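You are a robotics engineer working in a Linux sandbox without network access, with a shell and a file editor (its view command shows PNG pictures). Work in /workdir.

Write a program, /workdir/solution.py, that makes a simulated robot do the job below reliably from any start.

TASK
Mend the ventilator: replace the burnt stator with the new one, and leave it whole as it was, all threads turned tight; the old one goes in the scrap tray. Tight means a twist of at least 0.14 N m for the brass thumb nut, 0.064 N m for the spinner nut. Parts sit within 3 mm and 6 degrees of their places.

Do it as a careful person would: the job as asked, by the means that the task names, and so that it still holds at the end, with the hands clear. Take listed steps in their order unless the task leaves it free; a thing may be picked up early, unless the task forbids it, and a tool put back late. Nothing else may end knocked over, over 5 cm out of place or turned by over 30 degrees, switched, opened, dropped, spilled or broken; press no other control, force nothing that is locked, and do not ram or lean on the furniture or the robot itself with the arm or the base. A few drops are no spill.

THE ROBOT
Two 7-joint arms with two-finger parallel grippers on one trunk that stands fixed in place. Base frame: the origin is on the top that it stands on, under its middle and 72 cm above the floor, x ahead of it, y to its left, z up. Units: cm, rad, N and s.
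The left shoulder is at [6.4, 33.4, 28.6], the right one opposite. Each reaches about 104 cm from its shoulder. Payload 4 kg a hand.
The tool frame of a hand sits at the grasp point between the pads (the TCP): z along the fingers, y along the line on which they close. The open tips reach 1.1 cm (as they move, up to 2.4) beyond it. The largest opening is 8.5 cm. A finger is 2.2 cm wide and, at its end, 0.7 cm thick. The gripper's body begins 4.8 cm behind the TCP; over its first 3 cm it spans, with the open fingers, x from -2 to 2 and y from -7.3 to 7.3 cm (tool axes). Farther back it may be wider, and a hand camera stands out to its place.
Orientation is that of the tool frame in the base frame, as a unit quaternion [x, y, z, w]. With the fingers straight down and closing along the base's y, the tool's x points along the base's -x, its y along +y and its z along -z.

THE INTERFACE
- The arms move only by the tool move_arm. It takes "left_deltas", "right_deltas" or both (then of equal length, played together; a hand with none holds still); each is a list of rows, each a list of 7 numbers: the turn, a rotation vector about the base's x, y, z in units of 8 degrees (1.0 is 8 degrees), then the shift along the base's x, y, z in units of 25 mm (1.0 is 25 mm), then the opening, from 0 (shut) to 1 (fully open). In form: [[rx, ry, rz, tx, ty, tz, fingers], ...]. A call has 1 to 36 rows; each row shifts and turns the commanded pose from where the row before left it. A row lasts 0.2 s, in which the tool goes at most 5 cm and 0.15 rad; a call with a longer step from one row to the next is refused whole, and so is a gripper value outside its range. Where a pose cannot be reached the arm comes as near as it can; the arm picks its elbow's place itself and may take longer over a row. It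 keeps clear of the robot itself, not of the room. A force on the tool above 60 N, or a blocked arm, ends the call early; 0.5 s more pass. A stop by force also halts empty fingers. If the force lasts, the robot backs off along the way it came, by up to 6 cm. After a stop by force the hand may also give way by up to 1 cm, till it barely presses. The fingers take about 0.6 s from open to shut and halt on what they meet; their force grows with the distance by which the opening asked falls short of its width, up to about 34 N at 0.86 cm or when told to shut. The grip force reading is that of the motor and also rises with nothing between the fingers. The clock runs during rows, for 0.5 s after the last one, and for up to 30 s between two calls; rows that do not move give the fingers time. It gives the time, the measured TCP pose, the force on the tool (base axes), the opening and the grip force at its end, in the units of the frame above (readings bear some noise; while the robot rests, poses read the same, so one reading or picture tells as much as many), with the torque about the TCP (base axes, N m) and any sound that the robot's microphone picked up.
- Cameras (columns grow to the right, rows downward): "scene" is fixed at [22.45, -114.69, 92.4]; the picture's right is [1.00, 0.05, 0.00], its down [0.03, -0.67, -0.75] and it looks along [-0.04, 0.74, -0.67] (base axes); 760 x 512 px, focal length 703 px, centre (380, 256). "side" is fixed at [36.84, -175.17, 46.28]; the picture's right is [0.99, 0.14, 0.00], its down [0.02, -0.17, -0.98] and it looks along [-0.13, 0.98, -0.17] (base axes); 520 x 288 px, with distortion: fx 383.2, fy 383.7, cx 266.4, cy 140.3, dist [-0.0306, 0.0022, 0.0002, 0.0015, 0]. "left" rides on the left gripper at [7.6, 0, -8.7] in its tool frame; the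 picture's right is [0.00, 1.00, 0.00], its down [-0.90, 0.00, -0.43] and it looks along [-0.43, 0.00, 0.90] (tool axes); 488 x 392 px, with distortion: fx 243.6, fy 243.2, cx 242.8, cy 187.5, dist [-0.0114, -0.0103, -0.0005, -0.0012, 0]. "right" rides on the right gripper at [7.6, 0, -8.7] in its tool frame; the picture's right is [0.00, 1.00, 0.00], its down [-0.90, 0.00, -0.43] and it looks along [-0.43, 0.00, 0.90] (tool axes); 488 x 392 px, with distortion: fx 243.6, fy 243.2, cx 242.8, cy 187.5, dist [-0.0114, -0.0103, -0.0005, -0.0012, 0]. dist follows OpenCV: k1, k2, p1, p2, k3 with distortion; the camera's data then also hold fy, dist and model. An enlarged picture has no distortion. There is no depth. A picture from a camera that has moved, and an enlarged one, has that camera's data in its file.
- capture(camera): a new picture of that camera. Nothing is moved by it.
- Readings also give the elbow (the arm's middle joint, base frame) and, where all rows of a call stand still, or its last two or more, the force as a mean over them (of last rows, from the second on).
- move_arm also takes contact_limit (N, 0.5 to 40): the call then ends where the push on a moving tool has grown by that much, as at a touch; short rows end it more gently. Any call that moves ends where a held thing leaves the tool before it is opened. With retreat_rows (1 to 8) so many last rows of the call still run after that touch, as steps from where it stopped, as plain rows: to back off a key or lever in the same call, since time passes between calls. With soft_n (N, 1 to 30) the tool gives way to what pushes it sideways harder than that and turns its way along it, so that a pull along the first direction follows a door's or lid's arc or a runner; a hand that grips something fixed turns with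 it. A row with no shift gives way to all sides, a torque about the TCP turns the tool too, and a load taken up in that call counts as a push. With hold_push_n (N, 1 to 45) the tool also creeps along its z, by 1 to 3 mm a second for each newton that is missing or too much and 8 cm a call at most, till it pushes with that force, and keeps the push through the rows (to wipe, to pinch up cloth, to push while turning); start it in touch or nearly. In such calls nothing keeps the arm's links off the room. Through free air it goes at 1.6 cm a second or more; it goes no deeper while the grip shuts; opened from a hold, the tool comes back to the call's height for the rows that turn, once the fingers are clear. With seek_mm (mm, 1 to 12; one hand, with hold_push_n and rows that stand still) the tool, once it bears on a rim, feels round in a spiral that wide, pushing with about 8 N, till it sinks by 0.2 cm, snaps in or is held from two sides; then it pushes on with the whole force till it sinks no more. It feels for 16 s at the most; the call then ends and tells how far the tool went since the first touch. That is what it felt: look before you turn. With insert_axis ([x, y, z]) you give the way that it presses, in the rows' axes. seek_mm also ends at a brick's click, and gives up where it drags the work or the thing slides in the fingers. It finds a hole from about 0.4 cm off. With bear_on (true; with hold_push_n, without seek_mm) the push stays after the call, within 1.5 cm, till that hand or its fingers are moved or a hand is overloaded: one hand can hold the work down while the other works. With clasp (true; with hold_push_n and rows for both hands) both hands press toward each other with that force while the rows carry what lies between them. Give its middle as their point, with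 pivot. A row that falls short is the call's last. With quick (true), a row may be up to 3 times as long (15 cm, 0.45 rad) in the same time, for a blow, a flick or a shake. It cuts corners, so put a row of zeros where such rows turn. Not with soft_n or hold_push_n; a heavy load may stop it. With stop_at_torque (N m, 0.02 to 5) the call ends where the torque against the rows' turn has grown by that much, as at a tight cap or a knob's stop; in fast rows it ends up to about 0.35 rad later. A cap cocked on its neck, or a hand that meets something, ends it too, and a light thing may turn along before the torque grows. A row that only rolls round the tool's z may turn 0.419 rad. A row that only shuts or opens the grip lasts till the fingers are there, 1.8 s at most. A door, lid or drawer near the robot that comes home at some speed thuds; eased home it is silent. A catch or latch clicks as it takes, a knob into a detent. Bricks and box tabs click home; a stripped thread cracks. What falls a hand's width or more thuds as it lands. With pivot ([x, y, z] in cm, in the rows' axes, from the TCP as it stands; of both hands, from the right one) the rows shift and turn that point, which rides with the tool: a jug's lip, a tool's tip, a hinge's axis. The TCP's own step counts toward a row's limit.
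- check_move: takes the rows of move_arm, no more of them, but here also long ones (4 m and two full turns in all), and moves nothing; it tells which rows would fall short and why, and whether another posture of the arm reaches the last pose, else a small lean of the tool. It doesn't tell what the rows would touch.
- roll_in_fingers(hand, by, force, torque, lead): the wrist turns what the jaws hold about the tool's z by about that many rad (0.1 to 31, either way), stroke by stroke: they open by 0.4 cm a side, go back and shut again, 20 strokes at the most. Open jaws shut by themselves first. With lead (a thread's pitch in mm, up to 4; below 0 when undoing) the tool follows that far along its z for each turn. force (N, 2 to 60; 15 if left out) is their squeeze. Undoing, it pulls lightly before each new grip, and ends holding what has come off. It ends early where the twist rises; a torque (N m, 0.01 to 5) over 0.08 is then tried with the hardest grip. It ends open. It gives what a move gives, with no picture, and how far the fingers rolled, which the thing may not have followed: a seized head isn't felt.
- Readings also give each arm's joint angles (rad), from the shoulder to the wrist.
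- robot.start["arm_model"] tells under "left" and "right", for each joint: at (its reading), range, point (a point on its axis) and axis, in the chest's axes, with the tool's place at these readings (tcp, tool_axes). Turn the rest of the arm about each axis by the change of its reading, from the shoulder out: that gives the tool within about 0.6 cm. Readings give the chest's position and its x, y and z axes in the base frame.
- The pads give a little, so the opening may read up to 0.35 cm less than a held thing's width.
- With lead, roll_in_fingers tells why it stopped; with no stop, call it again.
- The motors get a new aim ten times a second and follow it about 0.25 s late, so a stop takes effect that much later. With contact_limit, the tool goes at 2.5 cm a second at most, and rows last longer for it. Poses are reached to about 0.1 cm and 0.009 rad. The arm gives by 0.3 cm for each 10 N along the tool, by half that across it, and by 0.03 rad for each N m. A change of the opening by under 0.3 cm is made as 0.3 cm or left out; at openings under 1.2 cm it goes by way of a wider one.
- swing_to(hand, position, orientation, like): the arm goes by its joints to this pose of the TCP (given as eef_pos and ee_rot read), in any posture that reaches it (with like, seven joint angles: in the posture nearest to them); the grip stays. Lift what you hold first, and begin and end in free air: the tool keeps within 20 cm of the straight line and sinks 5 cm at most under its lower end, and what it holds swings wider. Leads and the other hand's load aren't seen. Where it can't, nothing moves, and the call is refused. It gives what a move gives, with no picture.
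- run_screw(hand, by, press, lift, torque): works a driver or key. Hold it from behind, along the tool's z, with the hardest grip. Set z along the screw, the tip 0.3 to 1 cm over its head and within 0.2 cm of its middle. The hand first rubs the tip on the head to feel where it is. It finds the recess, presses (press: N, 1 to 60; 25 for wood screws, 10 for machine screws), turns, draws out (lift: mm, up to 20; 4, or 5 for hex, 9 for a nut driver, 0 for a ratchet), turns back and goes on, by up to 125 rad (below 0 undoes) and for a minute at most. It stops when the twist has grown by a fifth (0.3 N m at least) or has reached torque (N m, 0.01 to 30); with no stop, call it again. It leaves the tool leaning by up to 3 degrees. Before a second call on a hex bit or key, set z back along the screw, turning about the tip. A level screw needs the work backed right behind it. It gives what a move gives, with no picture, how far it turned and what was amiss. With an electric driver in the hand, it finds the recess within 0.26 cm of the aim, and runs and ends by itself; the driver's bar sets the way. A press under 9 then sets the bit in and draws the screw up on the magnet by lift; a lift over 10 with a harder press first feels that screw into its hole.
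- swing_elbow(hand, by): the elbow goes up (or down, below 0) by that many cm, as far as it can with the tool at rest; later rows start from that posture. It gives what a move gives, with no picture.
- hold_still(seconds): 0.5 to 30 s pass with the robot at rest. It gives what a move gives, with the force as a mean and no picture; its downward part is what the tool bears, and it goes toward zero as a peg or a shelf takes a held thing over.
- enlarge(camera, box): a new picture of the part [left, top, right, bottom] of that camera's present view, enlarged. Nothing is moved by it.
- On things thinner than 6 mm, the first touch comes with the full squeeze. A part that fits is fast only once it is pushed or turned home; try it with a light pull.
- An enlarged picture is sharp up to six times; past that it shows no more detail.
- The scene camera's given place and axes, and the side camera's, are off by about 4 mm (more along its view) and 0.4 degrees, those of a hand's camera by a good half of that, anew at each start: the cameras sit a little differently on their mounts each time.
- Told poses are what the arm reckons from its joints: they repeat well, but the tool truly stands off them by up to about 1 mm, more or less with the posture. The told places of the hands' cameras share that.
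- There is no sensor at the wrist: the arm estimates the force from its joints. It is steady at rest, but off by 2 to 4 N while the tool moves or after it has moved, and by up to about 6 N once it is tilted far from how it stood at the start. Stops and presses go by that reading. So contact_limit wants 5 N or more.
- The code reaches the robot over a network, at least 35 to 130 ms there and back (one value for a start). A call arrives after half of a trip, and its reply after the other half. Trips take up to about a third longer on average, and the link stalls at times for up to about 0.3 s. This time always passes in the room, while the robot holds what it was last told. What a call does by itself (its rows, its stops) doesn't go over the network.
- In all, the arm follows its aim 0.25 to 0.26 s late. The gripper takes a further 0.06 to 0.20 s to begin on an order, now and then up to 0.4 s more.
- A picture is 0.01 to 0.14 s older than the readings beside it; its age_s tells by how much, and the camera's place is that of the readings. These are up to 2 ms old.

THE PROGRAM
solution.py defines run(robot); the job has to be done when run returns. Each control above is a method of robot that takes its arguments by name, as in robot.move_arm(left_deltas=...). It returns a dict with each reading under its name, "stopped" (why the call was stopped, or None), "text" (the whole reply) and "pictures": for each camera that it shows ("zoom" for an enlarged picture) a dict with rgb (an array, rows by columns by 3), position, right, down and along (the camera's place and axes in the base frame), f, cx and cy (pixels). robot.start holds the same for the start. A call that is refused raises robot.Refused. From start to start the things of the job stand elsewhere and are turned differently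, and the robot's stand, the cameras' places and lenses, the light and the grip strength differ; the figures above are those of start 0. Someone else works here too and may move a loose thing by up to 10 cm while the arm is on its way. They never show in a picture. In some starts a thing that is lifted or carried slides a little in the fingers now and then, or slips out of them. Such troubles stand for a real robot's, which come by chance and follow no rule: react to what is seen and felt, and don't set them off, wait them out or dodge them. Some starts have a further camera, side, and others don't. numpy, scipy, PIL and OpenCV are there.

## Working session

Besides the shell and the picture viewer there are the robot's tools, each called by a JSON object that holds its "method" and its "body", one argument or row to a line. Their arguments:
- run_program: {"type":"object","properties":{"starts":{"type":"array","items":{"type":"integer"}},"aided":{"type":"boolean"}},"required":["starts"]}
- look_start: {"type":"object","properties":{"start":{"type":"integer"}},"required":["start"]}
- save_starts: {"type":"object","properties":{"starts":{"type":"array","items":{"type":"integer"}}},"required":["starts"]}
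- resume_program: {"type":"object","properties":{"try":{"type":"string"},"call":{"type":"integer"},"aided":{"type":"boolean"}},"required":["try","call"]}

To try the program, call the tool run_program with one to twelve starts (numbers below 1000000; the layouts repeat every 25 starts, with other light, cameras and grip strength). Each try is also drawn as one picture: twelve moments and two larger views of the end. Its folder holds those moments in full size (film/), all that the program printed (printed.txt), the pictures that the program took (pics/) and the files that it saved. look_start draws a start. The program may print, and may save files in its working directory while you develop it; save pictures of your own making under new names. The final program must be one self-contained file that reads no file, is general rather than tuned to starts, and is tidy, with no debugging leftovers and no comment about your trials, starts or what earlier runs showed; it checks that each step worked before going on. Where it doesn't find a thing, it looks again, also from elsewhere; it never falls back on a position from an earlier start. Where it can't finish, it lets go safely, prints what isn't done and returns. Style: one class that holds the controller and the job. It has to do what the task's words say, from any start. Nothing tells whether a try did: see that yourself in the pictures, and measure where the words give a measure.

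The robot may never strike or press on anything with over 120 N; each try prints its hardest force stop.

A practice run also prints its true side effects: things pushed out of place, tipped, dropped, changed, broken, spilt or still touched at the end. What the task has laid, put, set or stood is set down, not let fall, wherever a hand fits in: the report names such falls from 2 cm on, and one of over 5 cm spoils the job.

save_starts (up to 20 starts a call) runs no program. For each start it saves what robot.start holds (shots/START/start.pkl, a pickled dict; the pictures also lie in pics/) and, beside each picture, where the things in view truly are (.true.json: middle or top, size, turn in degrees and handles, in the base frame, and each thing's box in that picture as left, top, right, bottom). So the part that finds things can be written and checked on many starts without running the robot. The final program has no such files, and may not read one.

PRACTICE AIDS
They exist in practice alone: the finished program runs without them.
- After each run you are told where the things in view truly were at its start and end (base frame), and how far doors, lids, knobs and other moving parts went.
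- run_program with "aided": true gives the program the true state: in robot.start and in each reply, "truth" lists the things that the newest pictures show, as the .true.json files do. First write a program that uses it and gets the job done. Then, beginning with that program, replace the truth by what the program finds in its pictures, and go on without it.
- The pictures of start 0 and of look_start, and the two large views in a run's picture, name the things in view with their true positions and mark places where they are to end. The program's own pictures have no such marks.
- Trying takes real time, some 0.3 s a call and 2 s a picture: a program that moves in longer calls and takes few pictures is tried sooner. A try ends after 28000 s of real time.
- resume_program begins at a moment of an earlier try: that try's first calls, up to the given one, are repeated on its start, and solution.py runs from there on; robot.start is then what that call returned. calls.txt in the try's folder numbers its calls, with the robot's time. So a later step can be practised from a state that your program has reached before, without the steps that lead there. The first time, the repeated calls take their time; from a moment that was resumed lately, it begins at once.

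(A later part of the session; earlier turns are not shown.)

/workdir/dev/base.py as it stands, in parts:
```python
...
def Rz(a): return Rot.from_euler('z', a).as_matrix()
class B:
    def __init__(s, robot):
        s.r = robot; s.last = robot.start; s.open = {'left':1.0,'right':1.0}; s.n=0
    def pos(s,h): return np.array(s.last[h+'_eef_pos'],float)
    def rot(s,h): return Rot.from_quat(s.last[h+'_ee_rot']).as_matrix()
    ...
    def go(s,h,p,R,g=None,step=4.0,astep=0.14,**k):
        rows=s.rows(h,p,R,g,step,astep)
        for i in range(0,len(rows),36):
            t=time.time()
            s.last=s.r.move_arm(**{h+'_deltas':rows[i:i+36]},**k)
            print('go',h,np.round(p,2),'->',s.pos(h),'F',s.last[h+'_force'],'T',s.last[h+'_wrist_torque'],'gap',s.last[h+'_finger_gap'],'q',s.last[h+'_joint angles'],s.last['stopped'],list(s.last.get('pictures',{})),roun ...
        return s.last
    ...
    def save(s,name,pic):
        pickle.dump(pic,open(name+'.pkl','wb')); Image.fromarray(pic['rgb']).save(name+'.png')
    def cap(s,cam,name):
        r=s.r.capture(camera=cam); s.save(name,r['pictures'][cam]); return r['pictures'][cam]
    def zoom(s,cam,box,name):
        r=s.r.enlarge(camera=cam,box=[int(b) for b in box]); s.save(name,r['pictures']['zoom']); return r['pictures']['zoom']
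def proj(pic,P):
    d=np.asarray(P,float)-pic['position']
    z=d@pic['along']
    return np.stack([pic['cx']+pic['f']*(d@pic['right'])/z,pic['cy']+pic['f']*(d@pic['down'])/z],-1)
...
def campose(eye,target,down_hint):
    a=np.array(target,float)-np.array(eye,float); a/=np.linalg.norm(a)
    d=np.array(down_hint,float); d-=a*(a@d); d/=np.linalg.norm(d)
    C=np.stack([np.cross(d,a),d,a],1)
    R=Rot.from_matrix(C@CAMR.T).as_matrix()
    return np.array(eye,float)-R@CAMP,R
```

View /workdir/pics/m2.png

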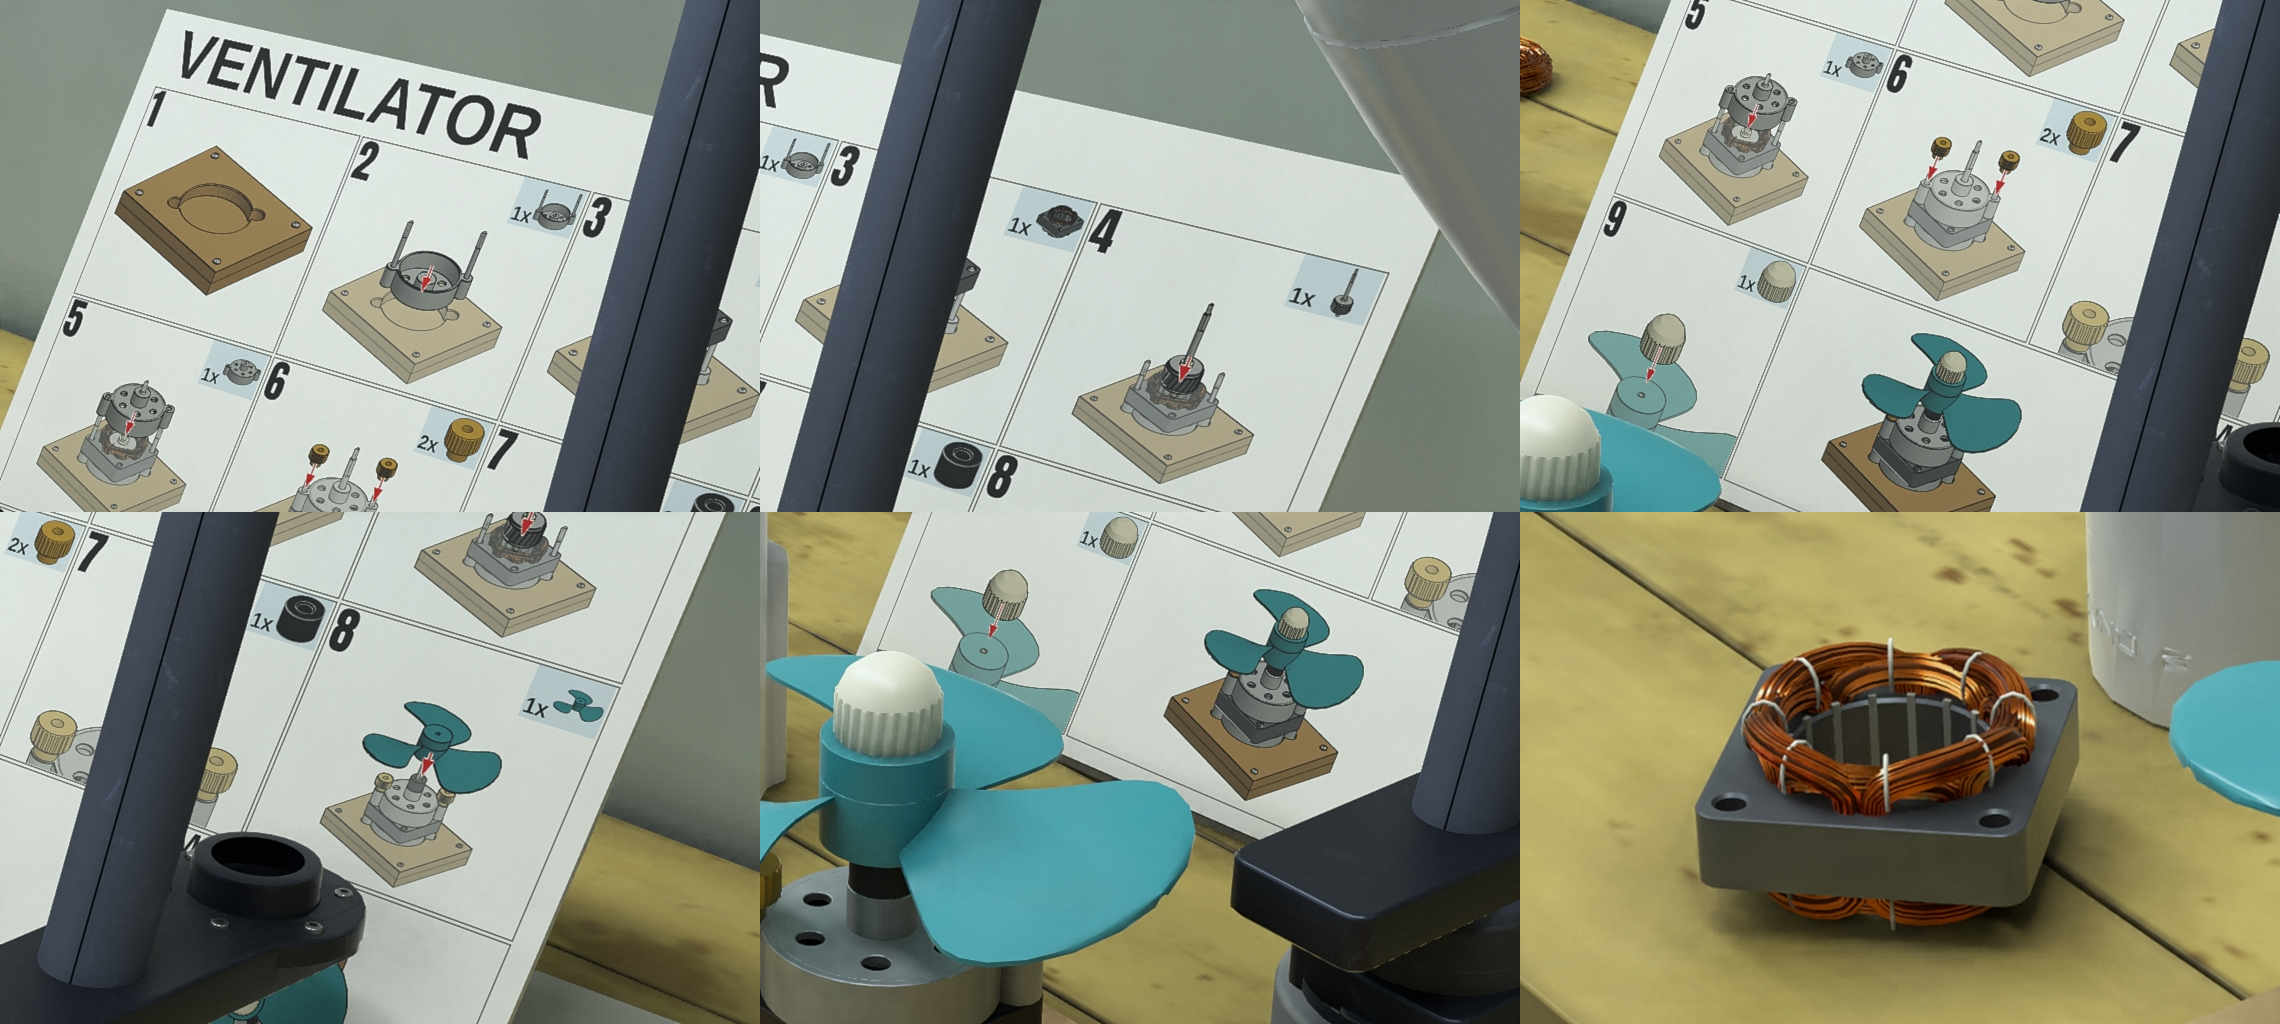

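```bash
cd /workdir && cat > dev/kin.py <<'EOF'
import numpy as np, pickle
from scipy.spatial.transform import Rotation as Rot
def rod(a,t):
    K=np.array([[0,-a[2],a[1]],[a[2],0,-a[0]],[-a[1],a[0],0]])
    return np.eye(3)+np.sin(t)*K+(1-np.cos(t))*K@K
class Arm:
    def __init__(s,start,h):
        m=start['arm_model'][h]; c=np.array(start['chest position'])
        s.at=np.array(m['at']); s.rng=np.array(m['range']); s.pt=np.array(m['point'])+c
        s.ax=np.array(m['axis']); s.ax/=np.linalg.norm(s.ax,axis=1)[:,None]
        s.tcp=np.array(m['tcp'])+c; s.R=Rot.from_matrix(np.array(m['tool_axes']).T).as_matrix()
    def fk(s,q):
        R=np.eye(3); t=np.zeros(3); P=[];A=[]
        for i in range(7):
            P.append(R@s.pt[i]+t); A.append(R@s.ax[i])
            Ri=rod(s.ax[i],q[i]-s.at[i]); t=t+R@(s.pt[i]-Ri@s.pt[i]); R=R@Ri
        return R@s.tcp+t,R@s.R,np.array(P),np.array(A)
    def ik(s,p,R,q0,it=60,marg=0.03):
        q=np.array(q0,float)
        for _ in range(it):
            x,Rx,P,A=s.fk(q)
            e=np.r_[p-x,30*Rot.from_matrix(R@Rx.T).as_rotvec()]
            if np.linalg.norm(e)<0.02: return q
            J=np.vstack([np.cross(A,x-P).T,30*A.T])
            dq=J.T@np.linalg.solve(J@J.T+4*np.eye(6),e)
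            dq*=min(1,0.4/np.abs(dq).max())
            q=np.clip(q+dq,s.rng[:,0]+marg,s.rng[:,1]-marg)
        return None
EOF
python3 - <<'EOF'
import sys; sys.path.insert(0,'/workdir/dev')
from kin import *
np.set_printoptions(precision=2,suppress=True)
st=pickle.load(open('/workdir/shots/0/start.pkl','rb'))
for h in ('left','right'):
    a=Arm(st,h); x,R,P,A=a.fk(np.zeros(7)); print(h,x,'\n',R,'\n',np.c_[P,A])
DOWN=np.diag([-1.,1,-1])
for h in ('left','right'):
  a=Arm(st,h)
  for f in [(19.2,-25),(14.2,-10),(19.2,-15),(19.2,25),(9.2,-15)]:
    for z in (4,15,25):
        print(h,f,z,a.ik(np.array([*f,z]),DOWN,a.at,200))
EOF
cat dev/base.py > solution.py; cat >> solution.py <<'EOF'
def run(robot):
    b=B(robot); h='left'
    F=np.array([14.2,-10,0])
    b.go(h,[24,-10,32],DOWN)
    b.go(h,[24,-10,32],Rz(np.pi/2)@DOWN)
    b.go(h,[14.2,-10,24],Rz(np.pi)@DOWN)
    b.go(h,[14.2,-10,22],Rz(np.pi)@DOWN)
    p=b.cap(h,'top'); u=proj(p,F+[0,0,13]); b.zoom(h,[u[0]-60,u[1]-48,u[0]+60,u[1]+48],'topz')
    b.go(h,[30,-10,30],Rz(np.pi)@DOWN)
    p,R=campose(F+[24,0,19],F+[0,0,8],[0,0,-1]); print(p,R)
    b.go(h,p+[5,0,10],R); b.go(h,p,R)
    p=b.cap(h,'side'); u=proj(p,F+[0,0,13]); b.zoom(h,[u[0]-50,u[1]-40,u[0]+50,u[1]+40],'sidez1')
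    u=proj(p,F+[0,0,6]); b.zoom(h,[u[0]-60,u[1]-48,u[0]+60,u[1]+48],'sidez2')
    b.go('right',[40,-30,30],Rz(np.pi/2)@DOWN)
    p=b.cap('scene','scene'); u=proj(p,[40,-30,36]); b.zoom('scene',[u[0]-110,u[1]-74,u[0]+110,u[1]+74],'grip')
EOF
```

```text
left [  5.98  32.87 133.05] 
 [[-1.  0. -0.]
 [-0. -1. -0.]
 [-0. -0.  1.]] 
 [[  5.99  33.01  15.75   0.     0.    -1.  ]
 [  5.99  33.55  28.58  -0.     1.     0.  ]
 [  5.99  34.18  49.62   0.    -0.     1.  ]
 [  5.99  33.55  70.66  -0.     1.    -0.  ]
 [  5.98  32.91  91.51   0.    -0.     1.  ]
 [  5.99  32.89 102.1   -0.     1.     0.  ]
 [  5.98  32.87 118.85  -0.    -0.     1.  ]]
right [  5.99 -32.86 133.06] 
 [[-1.  0.  0.]
 [-0. -1. -0.]
 [ 0. -0.  1.]] 
 [[  5.99 -32.99  15.75   0.     0.     1.  ]
 [  5.99 -33.53  28.58  -0.     1.     0.  ]
 [  5.99 -34.17  49.62  -0.     0.    -1.  ]
 [  5.99 -33.53  70.66  -0.     1.    -0.  ]
 [  5.99 -32.89  91.51  -0.     0.    -1.  ]
 [  5.99 -32.87 102.11  -0.     1.    -0.  ]
 [  5.99 -32.86 118.86  -0.     0.    -1.  ]]
left (19.2, -25) 4 [ 1.31  0.94 -0.07  1.25  0.07  0.95  1.75]
left (19.2, -25) 15 [ 1.31  0.81 -0.08  1.15  0.06  1.19  1.76]
left (19.2, -25) 25 [ 1.31  0.74 -0.09  0.95  0.06  1.45  1.76]
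left (14.2, -10) 4 [ 1.32  0.69 -0.09  1.88  0.1   0.58  1.67]
left (14.2, -10) 15 [ 1.28  0.49 -0.14  1.77  0.09  0.89  1.68]
left (14.2, -10) 25 [ 1.26  0.37 -0.17  1.6   0.06  1.18  1.7 ]
left (19.2, -15) 4 [ 1.25  0.77 -0.08  1.66  0.08  0.71  1.77]
left (19.2, -15) 15 [ 1.24  0.6  -0.1   1.56  0.07  0.98  1.78]
left (19.2, -15) 25 [ 1.23  0.5  -0.11  1.39  0.06  1.26  1.8 ]
left (19.2, 25) 4 None
left (19.2, 25) 15 None
left (19.2, 25) 25 [ 0.57 -0.32  0.03  2.3   0.01  1.16  2.59]
left (9.2, -15) 4 [ 1.44  0.75 -0.1   1.72  0.11  0.68  1.55]
left (9.2, -15) 15 [ 1.4   0.57 -0.15  1.62  0.1   0.96  1.55]
left (9.2, -15) 25 [ 1.39  0.46 -0.18  1.45  0.08  1.23  1.57]
right (19.2, -25) 4 None
right (19.2, -25) 15 None
right (19.2, -25) 25 [-0.28 -0.39 -0.5   2.29 -0.2   1.2   3.02]
right (14.2, -10) 4 [ 0.92  0.52 -0.4   2.49  0.86  0.26  1.02]
right (14.2, -10) 15 [ 0.27  0.27 -1.12  2.33  0.37  0.73  1.48]
right (14.2, -10) 25 [-0.34 -0.32 -1.2   2.11 -0.33  1.17  2.44]
right (19.2, -15) 4 None
right (19.2, -15) 15 [-0.11  0.21 -1.17  2.38  0.3   0.7   1.86]
right (19.2, -15) 25 [-0.39 -0.29 -1.01  2.16 -0.27  1.16  2.66]
right (19.2, 25) 4 [ 1.04  1.05 -0.67  1.24  0.66  1.07  1.38]
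right (19.2, 25) 15 [ 1.01  0.93 -0.76  1.13  0.61  1.3   1.42]
right (19.2, 25) 25 [ 1.03  0.86 -0.84  0.94  0.6   1.55  1.47]
right (9.2, -15) 4 None
right (9.2, -15) 15 [-0.3  -0.27 -1.38  2.48 -0.39  0.76  2.37]
right (9.2, -15) 25 [-0.3  -0.68 -0.84  2.24 -0.5   1.42  2.81]
```

{"method": "run_program", "body": {
  "starts": [8],
  "aided": true
}}

```text
start 8: the program ran to its end; ended at 18 s after 15 calls; force stops 0; side effects: none; picture: runs/005_start8/film.png
truly, at the start (base frame, cm): rear motor shell middle [14.2, -10.0, 5.0], turned 90.0 degrees; new stator middle [18.9, -30.2, 2.2], turned 135.0 degrees; front motor shell middle [14.2, -10.0, 7.0], turned 90.0 degrees; fan impeller middle [14.6, -9.5, 12.1], turned 90.0 degrees; dust collar middle [14.2, -10.0, 9.5], turned 90.0 degrees; brass thumb nut middle [17.1, -12.9, 8.3], turned 90.0 degrees; spinner nut middle [14.2, -10.0, 15.0], turned 90.0 degrees; burnt stator middle [14.2, -10.0, 4.3], turned 90.0 degrees; scrap tray top [15.7, 19.0, 0.4], turned -90.0 degrees
truly, at the end (base frame, cm): rear motor shell middle [14.2, -10.0, 5.0], turned 90.0 degrees; new stator middle [18.9, -30.2, 2.2], turned 135.0 degrees; front motor shell middle [14.2, -10.0, 7.0], turned 90.0 degrees; fan impeller middle [14.6, -9.5, 12.1], turned 90.0 degrees; dust collar middle [14.2, -10.0, 9.5], turned 90.0 degrees; brass thumb nut middle [17.1, -12.9, 8.3], turned 90.0 degrees; spinner nut middle [14.2, -10.0, 15.0], turned 90.0 degrees; burnt stator middle [14.2, -10.0, 4.3], turned 90.0 degrees; scrap tray top [15.7, 19.0, 0.4], turned -90.0 degrees; scrap tray middle [15.7, 19.0, 1.3], turned 90.0 degrees
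go left [ 24 -10  32] -> [ 23.93 -10.04  31.98] F [1.1, 0.0, -1.0] T [0.0, 0.2, -0.11] gap 8.51 q [1.182, 0.379, 0.012, 1.344, -0.003, 1.419, 1.972] None [] 1.01
go left [ 24 -10  32] -> [24.1  -9.98 31.99] F [0.2, -1.6, -1.3] T [0.03, 0.03, -0.25] gap 8.51 q [1.367, 0.38, 0.298, 1.353, -0.108, 1.422, 0.492] None [] 1.26
go left [ 14.2 -10.   24. ] -> [14.13 -9.97 23.87] F [-0.6, -0.5, -1.1] T [-0.03, -0.29, -0.08] gap 8.51 q [1.805, 0.398, 0.599, 1.646, -0.236, 1.169, -1.148] None [] 1.46
go left [ 14.2 -10.   22. ] -> [ 14.22 -10.02  22.02] F [-0.2, -1.4, -0.5] T [0.15, -0.17, -0.05] gap 8.51 q [1.787, 0.417, 0.585, 1.682, -0.257, 1.114, -1.124] None [] 0.42
go left [ 30 -10  30] -> [ 30.06 -10.07  30.1 ] F [0.6, -1.6, -0.4] T [0.09, 0.08, -0.12] gap 8.51 q [1.435, 0.489, 0.63, 1.307, -0.284, 1.435, -0.826] None [] 0.78
[ 29.38254713 -10.          11.53658759] [[ 0.01559351 -0.         -0.99987841]
 [ 0.          1.         -0.        ]
 [ 0.99987841  0.          0.01559351]]
go left [ 34.38 -10.    21.54] -> [ 30.97 -10.06  28.24] F [0.1, -1.6, -2.1] T [0.32, -0.13, -0.05] gap 8.51 q [1.236, 0.887, 0.41, 0.702, -0.131, 2.049, -1.422] None [] 1.05
go left [ 29.38 -10.    11.54] -> [ 30.92 -10.04  28.19] F [-0.1, -0.6, -3.0] T [0.31, -0.16, -0.08] gap 8.51 q [1.189, 0.88, 0.264, 0.696, -0.045, 2.047, -1.487] None [] 0.45
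go right [ 40 -30  30] -> [ 40.07 -30.2   30.13] F [1.9, -1.8, -0.3] T [0.22, 0.11, 0.07] gap 8.51 q [0.372, 0.094, 0.328, 1.784, -0.035, 1.269, -1.627] None [] 1.43
```

```bash
cd /workdir && cat > dev/mont.py <<'EOF'
import sys
from PIL import Image, ImageDraw
import glob,os
def mont(files,cols=3,out='/workdir/pics/m.png',w=None):
    ims=[Image.open(f).convert('RGB') for f in files]
    if w: ims=[i.resize((w,int(i.height*w/i.width)),Image.LANCZOS) for i in ims]
    W=max(i.width for i in ims);H=max(i.height for i in ims)
    M=Image.new('RGB',(W*min(cols,len(ims)),H*((len(ims)+cols-1)//cols)))
    for k,i in enumerate(ims):
        ImageDraw.Draw(i).text((3,3),os.path.basename(files[k])[:-4],fill=(255,0,255))
        M.paste(i,(W*(k%cols),H*(k//cols)))
    M.save(out)
if __name__=='__main__':
    a=sys.argv[1:]
    cols=int(a[0]); w=int(a[1]) or None
    mont(a[2:],cols,w=w)
EOF
cd runs/005_start8; python3 ../../dev/mont.py 3 0 top.png topz.png side.png sidez1.png sidez2.png grip.png
```

```text
(no output)
```

View /workdir/pics/m.png

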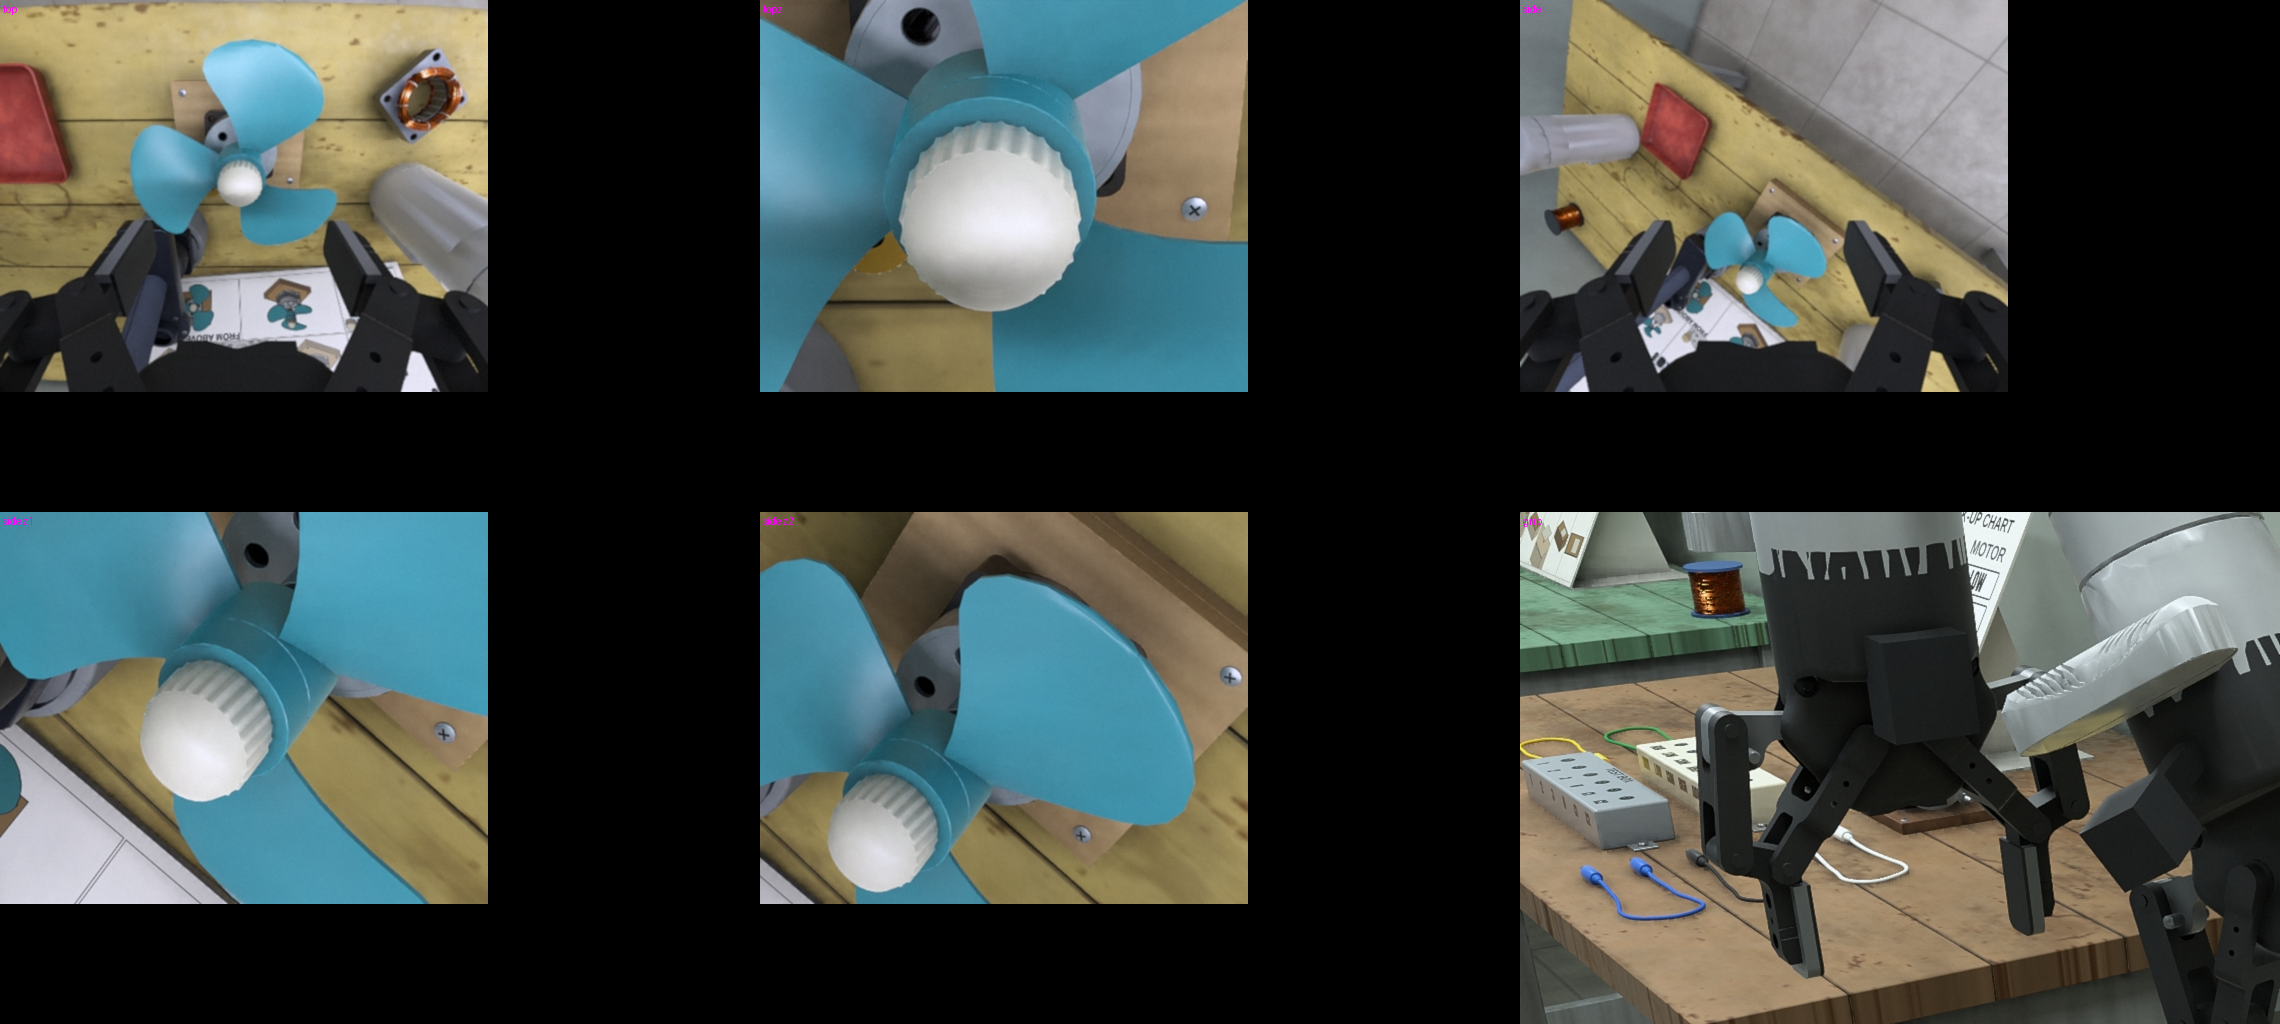

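```bash
cd /workdir && cat >> dev/base.py <<'EOF'
def brief(r,h):
    extra=[l for l in r['text'].split('\n') if not any(l.startswith(k) for k in ('left_','right_','chest','time','left joints','right joints'))]
    R=Rot.from_quat(r[h+'_ee_rot']).as_matrix()
    print('  t',r['time'],r[h+'_eef_pos'],'yaw',round(np.degrees(np.arctan2(R[1,0],R[0,0])),1),'F',r[h+'_force'],'T',r[h+'_wrist_torque'],'gap',r[h+'_finger_gap'],r[h+'_grip_force'],r['stopped'],extra)
def truth(r,*names):
    for t in r.get('truth',[]):
        if any(n in t['name'] for n in names): print('    TRUTH',t['name'],t.get('centre'),t['yaw'],t.get('tilt'),t.get('foot_top_z'))
def tool(yaw,tilt=0,az=0):
    "yaw: heading of tool x (camera side), degrees; tilt: hand leans out toward azimuth az"
    R=Rz(np.radians(yaw)+np.pi)@DOWN
    a=np.radians(az)
    return Rot.from_rotvec(np.radians(tilt)*np.array([-np.sin(a),np.cos(a),0])).as_matrix()@R
EOF
sed -i "s/^            print('go'.*/            brief(s.last,h)/" dev/base.py
cat dev/base.py > solution.py; cat >> solution.py <<'EOF'
def run(robot):
    b=B(robot); h='left'
    F=np.array([14.2,-10,0])
    b.go(h,[24,-10,32],tool(-90))
    b.go(h,F+[0,0,22],tool(0),g=0.6)
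    b.go(h,F+[0,0,16.4],tool(0),step=1)
    b.go(h,F+[0,0,16.4],tool(0),step=1)
    b.cap(h,'a0')
    b.go(h,F+[0,0,16.4],tool(0),g=0.33)
    truth(robot.capture(camera='scene'),'spinner','impeller','rotor')
    b.cap(h,'a1')
    for a in (10,20,40,20,0,-20,0):
        b.go(h,F+[0,0,16.4],tool(a),astep=0.04)
        truth(b.last,'spinner','impeller','rotor')
    b.cap(h,'a2')
    r=robot.roll_in_fingers(hand=h,by=-3.0,force=20,lead=-1.0); brief(r,h); b.last=r; print(r['text']); print({k:v for k,v in r.items() if k not in('pictures','text','truth')})
    truth(robot.capture(camera='scene'),'spinner','impeller','rotor')
    b.cap(h,'a3')
EOF
```

```text
(no output)
```

{"method": "run_program", "body": {
  "starts": [8],
  "aided": true
}}

```text
start 8: the program ran to its end; ended at 49 s after 19 calls; force stops 0; side effects: none; picture: runs/006_start8/film.png
truly, at the start (base frame, cm): rear motor shell middle [14.2, -10.0, 5.0], turned 90.0 degrees; new stator middle [18.9, -30.2, 2.2], turned 135.0 degrees; front motor shell middle [14.2, -10.0, 7.0], turned 90.0 degrees; fan impeller middle [14.6, -9.5, 12.1], turned 90.0 degrees; dust collar middle [14.2, -10.0, 9.5], turned 90.0 degrees; brass thumb nut middle [17.1, -12.9, 8.3], turned 90.0 degrees; spinner nut middle [14.2, -10.0, 15.0], turned 90.0 degrees; burnt stator middle [14.2, -10.0, 4.3], turned 90.0 degrees; scrap tray top [15.7, 19.0, 0.4], turned -90.0 degrees
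truly, at the end (base frame, cm): rear motor shell middle [14.2, -10.0, 5.0], turned 90.0 degrees; new stator middle [18.9, -30.2, 2.2], turned 135.0 degrees; cage rotor middle [14.2, -10.0, 7.6], turned -99.0 degrees; front motor shell middle [14.2, -10.0, 7.0], turned 90.0 degrees; fan impeller middle [13.8, -10.4, 12.1], turned -101.0 degrees; dust collar middle [14.2, -10.0, 9.5], turned 90.0 degrees; brass thumb nut middle [17.2, -12.9, 8.3], turned 90.0 degrees; brass thumb nut middle [11.3, -7.0, 8.3], turned 90.0 degrees; spinner nut middle [14.2, -10.0, 15.0], turned -99.0 degrees; burnt stator middle [14.2, -10.0, 4.3], turned 90.0 degrees; scrap tray top [15.7, 19.0, 0.4], turned -90.0 degrees; leaflet middle [-18.1, -15.5, 13.3], turned 95.0 degrees; scrap tray middle [15.7, 19.0, 1.3], turned 90.0 degrees
  TRUTH cage rotor [14.2, -10.0, 7.6] 70.0 0 [1.4, 13.8]
    TRUTH fan impeller [14.8, -9.6, 12.1] 70.0 0 [10.4, 13.8]
    TRUTH spinner nut [14.2, -10.0, 15.0] 70.0 0 [13.8, 16.1]
  t 25.8 [14.18, -10.03, 16.42] yaw -0.1 F [0.2, 0.4, 0.4] T [-0.04, 0.1, -0.05] gap 3.2 17.2 None []
    TRUTH cage rotor [14.2, -10.0, 7.6] 90.0 0 [1.4, 13.8]
    TRUTH fan impeller [14.6, -9.5, 12.1] 90.0 0 [10.4, 13.8]
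    TRUTH spinner nut [14.2, -10.0, 15.0] 90.0 0 [13.8, 16.1]
  t 48.7 [14.17, -9.95, 16.41] yaw 51.6 F [1.1, 0.4, -2.1] T [0.04, -0.03, -0.06] gap 4.81 0.0 None ['fingers rolled: -3.002', 'strokes: 3']
time: 48.7
left_eef_pos: [14.17, -9.95, 16.41]
left_ee_rot: [0.9, 0.435, -0.001, 0.003]
left_force: [1.1, 0.4, -2.1]
left_mean force: [1.11, 0.4, -2.13]
left_wrist_torque: [0.04, -0.03, -0.06]
left_finger_gap: 4.81
left_grip_force: 0.0
left_joint angles: [1.852, 0.515, 0.689, 1.784, -0.391, 0.976, -1.908]
left_elbow: [0.8, 12.61, 65.02]
right_eef_pos: [39.69, -48.57, 37.93]
right_ee_rot: [0.0, 1.0, 0.0, 0.0]
right_force: [0.0, 0.0, -0.2]
right_mean force: [-0.11, -0.03, -0.15]
right_wrist_torque: [0.02, 0.01, 0.01]
right_finger_gap: 8.51
right_grip_force: 0.1
right_joint angles: [0.136, 0.145, 0.686, 1.497, -0.093, 1.532, -2.594]
right_elbow: [12.51, -32.81, 70.19]
chest position: [0.01, -0.01, 28.57]
chest axes: [[1.0, 0.0, 0.0], [0.0, 1.0, 0.0], [0.0, 0.0, 1.0]]
fingers rolled: -3.002
strokes: 3
{'stopped': None, 'time': 48.7, 'left_eef_pos': [14.17, -9.95, 16.41], 'left_ee_rot': [0.9, 0.435, -0.001, 0.003], 'left_force': [1.1, 0.4, -2.1], 'left_mean force': [1.11, 0.4, -2.13], 'left_wrist_torque': [0.04, -0.03, -0.06], 'left_finger_gap': 4.81, 'left_grip_force': 0.0, 'left_joint angles': [1.852, 0.515, 0.689, 1.784, -0.391, 0.976, -1.908], 'left_elbow': [0.8, 12.61, 65.02], 'right_eef_pos': [39.69, -48.57, 37.93], 'right_ee_rot': [0.0, 1.0, 0.0, 0.0], 'right_force': [0.0, 0.0, -0.2], 'right_mean force': [-0.11, -0.03, -0.15], 'right_wrist_torque': [0.02, 0.01, 0.01], 'right_finger_gap': 8.51, 'right_grip_force': 0.1, 'right_joint angles': [0.136, 0.145, 0.686, 1.497, -0.093, 1.532, -2.594], 'right_elbow': [12.51, -32.81, 70.19], 'chest position': [0.01, -0.01, 28.57],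 'chest axes': [[1.0, 0.0, 0.0], [0.0, 1.0, 0.0], [0.0, 0.0, 1.0]], 'fingers rolled': -3.002, 'strokes': 3}
    TRUTH cage rotor [14.2, -10.0, 7.6] -99.0 0 [1.4, 13.8]
    TRUTH fan impeller [13.8, -10.4, 12.1] -101.0 0 [10.4, 13.8]
    TRUTH spinner nut [14.2, -10.0, 15.0] -99.0 0 [13.8, 16.1]
```

```bash
cd /workdir && cat >> dev/base.py <<'EOF'
def swing(b,h,p,R,like=None):
    k={} if like is None else {'like':[float(x) for x in like]}
    b.last=b.r.swing_to(hand=h,position=[float(x) for x in p],orientation=Rot.from_matrix(R).as_quat().tolist(),**k); brief(b.last,h); print('   q',b.last[h+'_joint angles'])
def roll(b,h,by,**k):
    b.last=b.r.roll_in_fingers(hand=h,by=by,**k); brief(b.last,h)
def see(b,P,name,half=8,cam='scene'):
    pic=b.r.start['pictures'][cam] if cam in('scene','side') else b.r.capture(camera=cam)['pictures'][cam]
    u=proj(pic,P); w=half*pic['f']/((np.array(P)-pic['position'])@pic['along']); H,W=pic['rgb'].shape[:2]; hh=w*H/W
    r=b.r.enlarge(camera=cam,box=[int(max(0,u[0]-w)),int(max(0,u[1]-hh)),int(min(W,u[0]+w)),int(min(H,u[1]+hh))]); b.save(name,r['pictures']['zoom']); return r
EOF
cat dev/base.py > solution.py; cat >> solution.py <<'EOF'
def run(robot):
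    b=B(robot); h='left'; o='right'
    F=np.array([14.2,-10,0])
    b.go(h,[24,-10,32],tool(-90))
    b.go(h,F+[-7.6,0,24],tool(0))
    b.cap(h,'over'); see(b,F+[0,0,12],'overz',13,h)
    b.go(h,F+[0,0,24],tool(0),g=0.6)
    az=-72; u=np.array([np.cos(np.radians(az)),np.sin(np.radians(az)),0])
    R=tool(-55,50,-55); tip=F+7*u+[0,0,10.5]; p=tip-2.4*R[:,2]
    b.go(o,b.pos(o),b.rot(o),g=0)
    swing(b,o,p+[4,-4,10],R)
    b.go(o,p+[0,0,5],R); b.go(o,p,R,step=1,contact_limit=8)
    see(b,F+[0,0,14],'h0',16)
    b.go(h,F+[0,0,16.4],tool(0),step=1)
    b.go(h,F+[0,0,16.4],tool(0),step=1)
    b.cap(h,'a0')
    b.go(h,F+[0,0,16.4],tool(0),g=0.3)
    for a in (10,20,30,40,50,60,80):
        b.go(h,F+[0,0,16.4],tool(a),astep=0.04); print('      holder',b.last['right_force'])
        truth(b.last,'spinner','impeller')
    truth(see(b,F+[0,0,14],'h1',10),'spinner','impeller')
    b.cap(h,'a1')
EOF
```

```text
(no output)
```

{"method": "run_program", "body": {
  "starts": [8],
  "aided": true
}}

```text
start 8: the program ran to its end; ended at 38 s after 24 calls; force stops 0; side effects: fan spinner is still touched; fan impeller is still touched; picture: runs/007_start8/film.png
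truly, at the start (base frame, cm): rear motor shell middle [14.2, -10.0, 5.0], turned 90.0 degrees; new stator middle [18.9, -30.2, 2.2], turned 135.0 degrees; front motor shell middle [14.2, -10.0, 7.0], turned 90.0 degrees; fan impeller middle [14.6, -9.5, 12.1], turned 90.0 degrees; dust collar middle [14.2, -10.0, 9.5], turned 90.0 degrees; brass thumb nut middle [17.1, -12.9, 8.3], turned 90.0 degrees; spinner nut middle [14.2, -10.0, 15.0], turned 90.0 degrees; burnt stator middle [14.2, -10.0, 4.3], turned 90.0 degrees; scrap tray top [15.7, 19.0, 0.4], turned -90.0 degrees
truly, at the end (base frame, cm): rear motor shell middle [14.2, -10.0, 5.0], turned 90.0 degrees; new stator middle [18.9, -30.2, 2.2], turned 135.0 degrees; cage rotor middle [14.2, -10.0, 7.6], turned 137.0 degrees; front motor shell middle [14.2, -10.0, 7.0], turned 90.0 degrees; fan impeller middle [14.4, -9.3, 12.1], turned 116.0 degrees; dust collar middle [14.2, -10.0, 9.5], turned 90.0 degrees; brass thumb nut middle [17.1, -12.9, 8.3], turned 90.0 degrees; brass thumb nut middle [11.2, -7.1, 8.3], turned 90.0 degrees; spinner nut middle [14.3, -10.0, 15.0], turned 170.0 degrees; burnt stator middle [14.2, -10.0, 4.3], turned 90.0 degrees; scrap tray top [15.7, 19.0, 0.4], turned -90.0 degrees; leaflet middle [-18.1, -15.5, 13.3], turned 95.0 degrees; scrap tray middle [15.7, 19.0, 1.3], turned 90.0 degrees
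34, -0.367, 1.213, -0.637]
  t 16.8 [17.4, -18.21, 17.07] yaw -54.9 F [-0.1, -0.5, -0.2] T [0.05, -0.14, 0.29] gap 0.0 29.7 None []
  t 19.5 [17.38, -18.15, 12.04] yaw -54.9 F [0.3, -1.2, -0.2] T [0.14, -0.05, 0.28] gap 0.0 29.5 None []
  t 22.0 [14.18, -9.94, 16.45] yaw 0.1 F [-0.2, -1.1, -0.6] T [0.18, -0.16, 0.02] gap 5.13 0.1 None []
  t 22.8 [14.19, -10.06, 16.38] yaw 0.1 F [-0.7, -2.3, -2.1] T [0.3, -0.27, 0.0] gap 5.13 0.0 None []
  t 25.1 [14.17, -10.02, 16.35] yaw -0.3 F [0.4, -1.8, -0.7] T [0.26, -0.13, -0.01] gap 3.2 21.3 None []
  t 26.7 [14.22, -9.99, 16.48] yaw 10.2 F [0.8, -0.9, -1.1] T [-0.17, 0.29, -0.21] gap 3.2 22.1 None []
      holder [0.1, -1.1, -0.8]
    TRUTH fan impeller [14.5, -9.4, 12.2] 100.0 0 [10.5, 14.0]
    TRUTH spinner nut [14.3, -10.0, 15.1] 100.0 0 [14.0, 16.3]
  t 28.3 [14.28, -10.01, 16.35] yaw 20.0 F [1.3, -2.6, -0.5] T [0.26, 0.23, -0.27] gap 3.2 21.4 None []
      holder [-0.1, -1.0, -0.6]
    TRUTH fan impeller [14.4, -9.4, 12.1] 110.0 0 [10.3, 13.9]
    TRUTH spinner nut [14.3, -10.0, 15.0] 110.0 0 [13.8, 16.1]
  t 29.9 [14.19, -9.97, 16.41] yaw 29.7 F [1.4, 0.4, -0.1] T [-0.1, 0.16, -0.15] gap 3.2 21.2 None []
      holder [0.0, -1.1, -0.7]
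    TRUTH fan impeller [14.3, -9.3, 12.2] 117.0 0 [10.4, 13.9]
    TRUTH spinner nut [14.2, -10.0, 15.0] 120.0 0 [13.9, 16.2]
  t 31.6 [14.21, -10.03, 16.4] yaw 40.2 F [-1.2, -1.1, -0.8] T [-0.03, -0.28, -0.1] gap 3.2 22.0 None []
      holder [0.2, -1.2, -0.9]
    TRUTH fan impeller [14.3, -9.4, 12.2] 117.0 1 [10.3, 14.0]
    TRUTH spinner nut [14.2, -10.0, 15.0] 130.0 0 [13.9, 16.2]
  t 33.2 [14.15, -10.01, 16.44] yaw 49.5 F [0.7, -0.1, -1.0] T [-0.08, 0.11, -0.4] gap 3.2 21.7 None []
      holder [1.5, -0.8, -1.7]
    TRUTH fan impeller [14.2, -9.4, 12.2] 118.0 0 [10.5, 13.9]
    TRUTH spinner nut [14.2, -10.0, 15.1] 139.0 0 [13.9, 16.2]
  t 34.8 [14.14, -9.98, 16.39] yaw 60.1 F [-1.3, -0.6, -1.1] T [0.25, -0.33, -0.15] gap 3.2 21.2 None []
      holder [0.9, -1.7, -3.3]
    TRUTH fan impeller [14.2, -9.3, 12.1] 118.0 0 [10.4, 13.9]
    TRUTH spinner nut [14.2, -10.0, 15.0] 150.0 0 [13.8, 16.2]
  t 37.2 [14.25, -9.96, 16.37] yaw 80.0 F [-0.4, -0.1, -1.4] T [0.12, -0.17, -0.18] gap 3.2 22.5 None []
      holder [0.3, -0.7, -1.6]
    TRUTH fan impeller [14.3, -9.3, 12.1] 117.0 1 [10.3, 13.9]
    TRUTH spinner nut [14.3, -9.9, 15.0] 170.0 0 [13.8, 16.2]
    TRUTH fan impeller [14.3, -9.3, 12.1] 117.0 1 [10.3, 13.9]
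    TRUTH spinner nut [14.3, -9.9, 15.0] 170.0 0 [13.8, 16.2]
```

```bash
cd /workdir/runs/007_start8; python3 ../../dev/mont.py 3 0 over.png overz.png a0.png h0.png h1.png a1.png
```

```text
(no output)
```

View /workdir/pics/m.png

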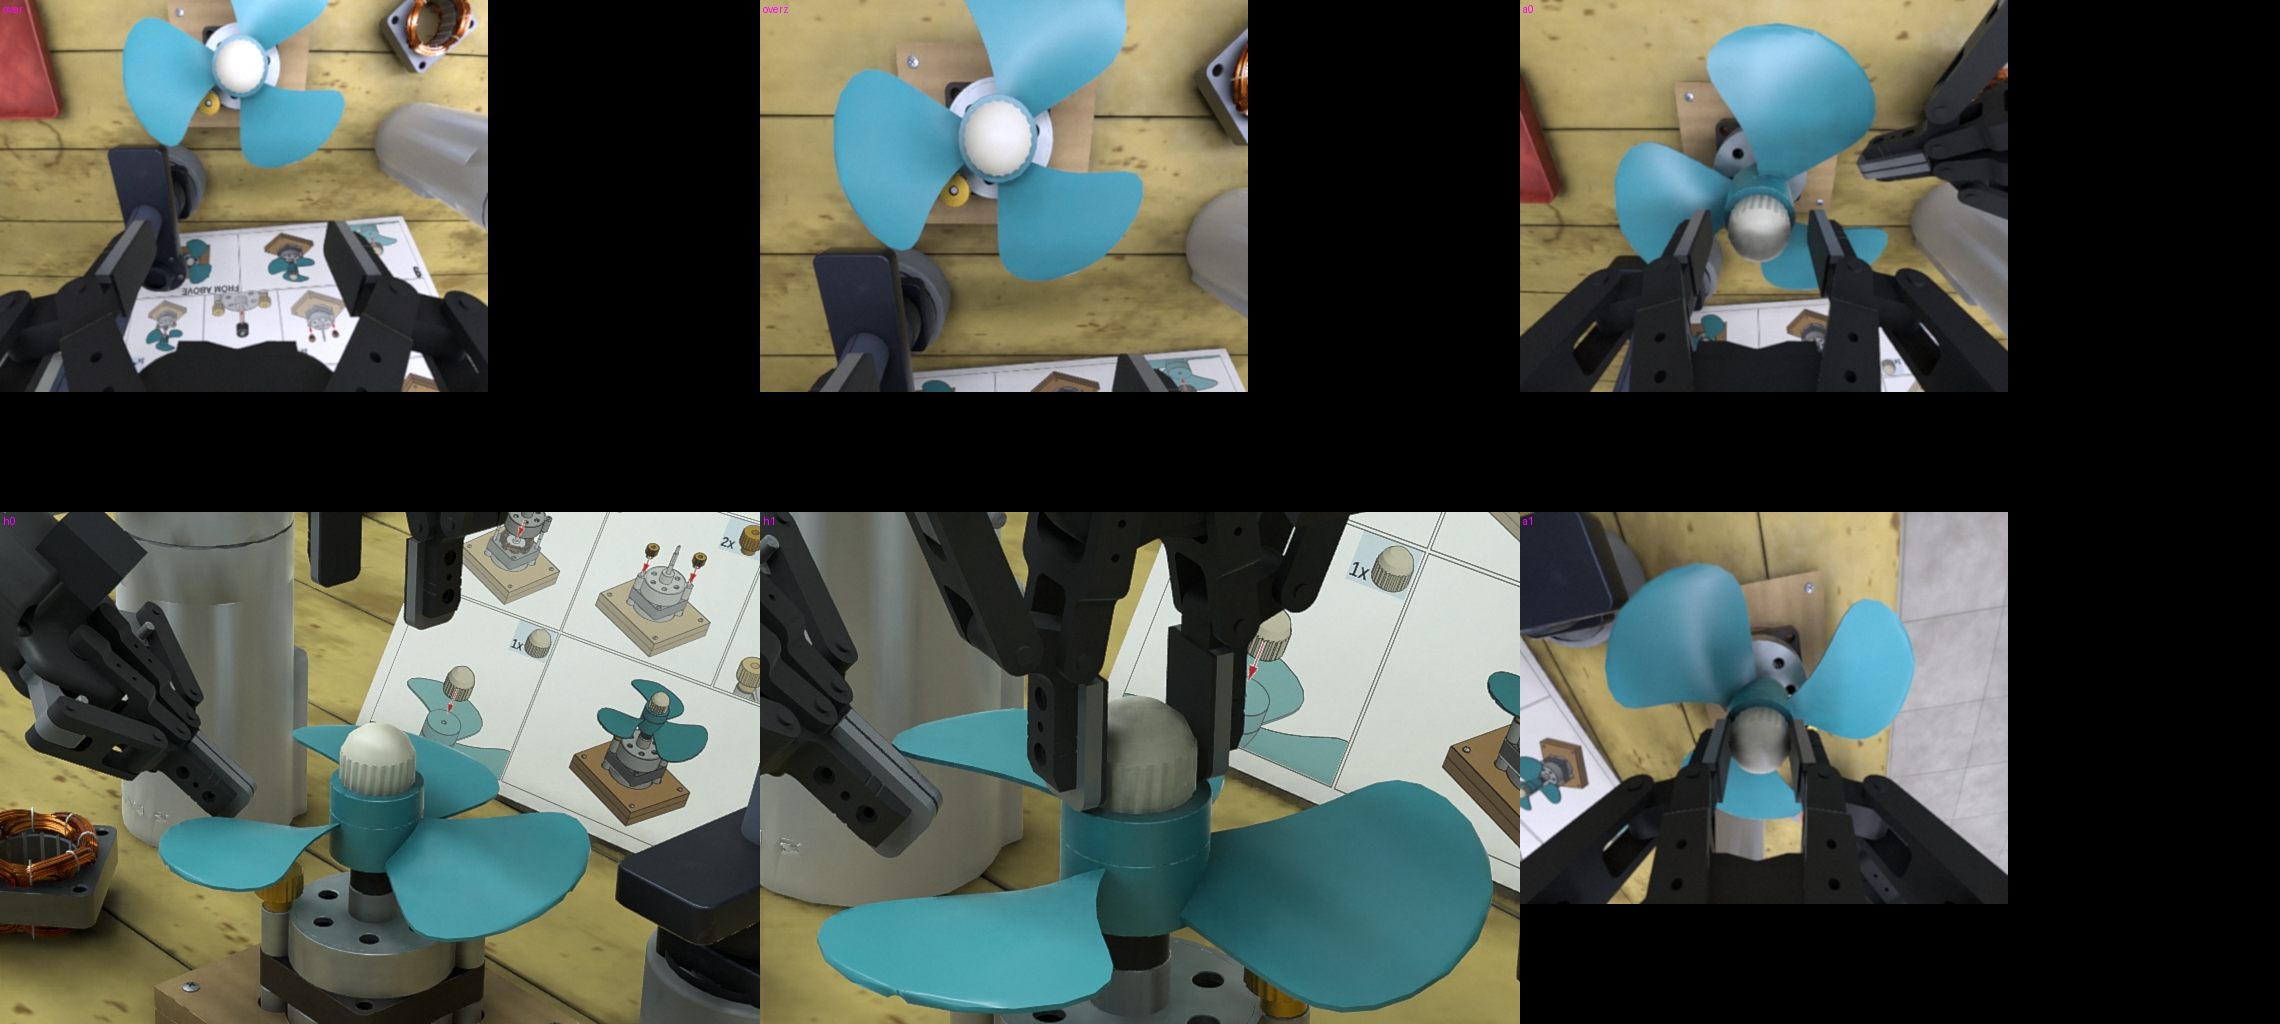

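```bash
cd /workdir && tail -3 runs/007_start8/calls.txt; python3 - <<'EOF'
s=open('/workdir/dev/base.py').read()
s=s.replace("pic=b.r.start['pictures'][cam] if cam in('scene','side') else b.r.capture(camera=cam)['pictures'][cam]","""if cam in('scene','side'):
        if not hasattr(b,cam): setattr(b,cam,b.r.start.get('pictures',{}).get(cam) or b.r.capture(camera=cam)['pictures'][cam])
        pic=getattr(b,cam)
    else: pic=b.r.capture(camera=cam)['pictures'][cam]""")
s=s.replace("s.open = {'left':1.0,'right':1.0}","s.open = {h:max(0,min(1,(robot.start[h+'_finger_gap']-(1.0 if robot.start[h+'_grip_force']>5 else 0))/8.5)) for h in ('left','right')}")
open('/workdir/dev/base.py','w').write(s)
EOF
cat dev/base.py > solution.py; cat >> solution.py <<'EOF'
def run(robot):
    b=B(robot); h='left'; o='right'
    F=np.array([14.2,-10,0])
    for i in range(4):
        roll(b,h,-6.28,force=20,lead=-1.25); truth(b.last,'spinner','impeller','rotor')
        truth(see(b,F+[0,0,14],f'u{i}',5),'spinner','impeller','rotor')
        if b.last[h+'_finger_gap']<3.5: break
EOF
```

```text
22 37.2 s move_arm
23 37.3 s enlarge
24 37.6 s capture
```

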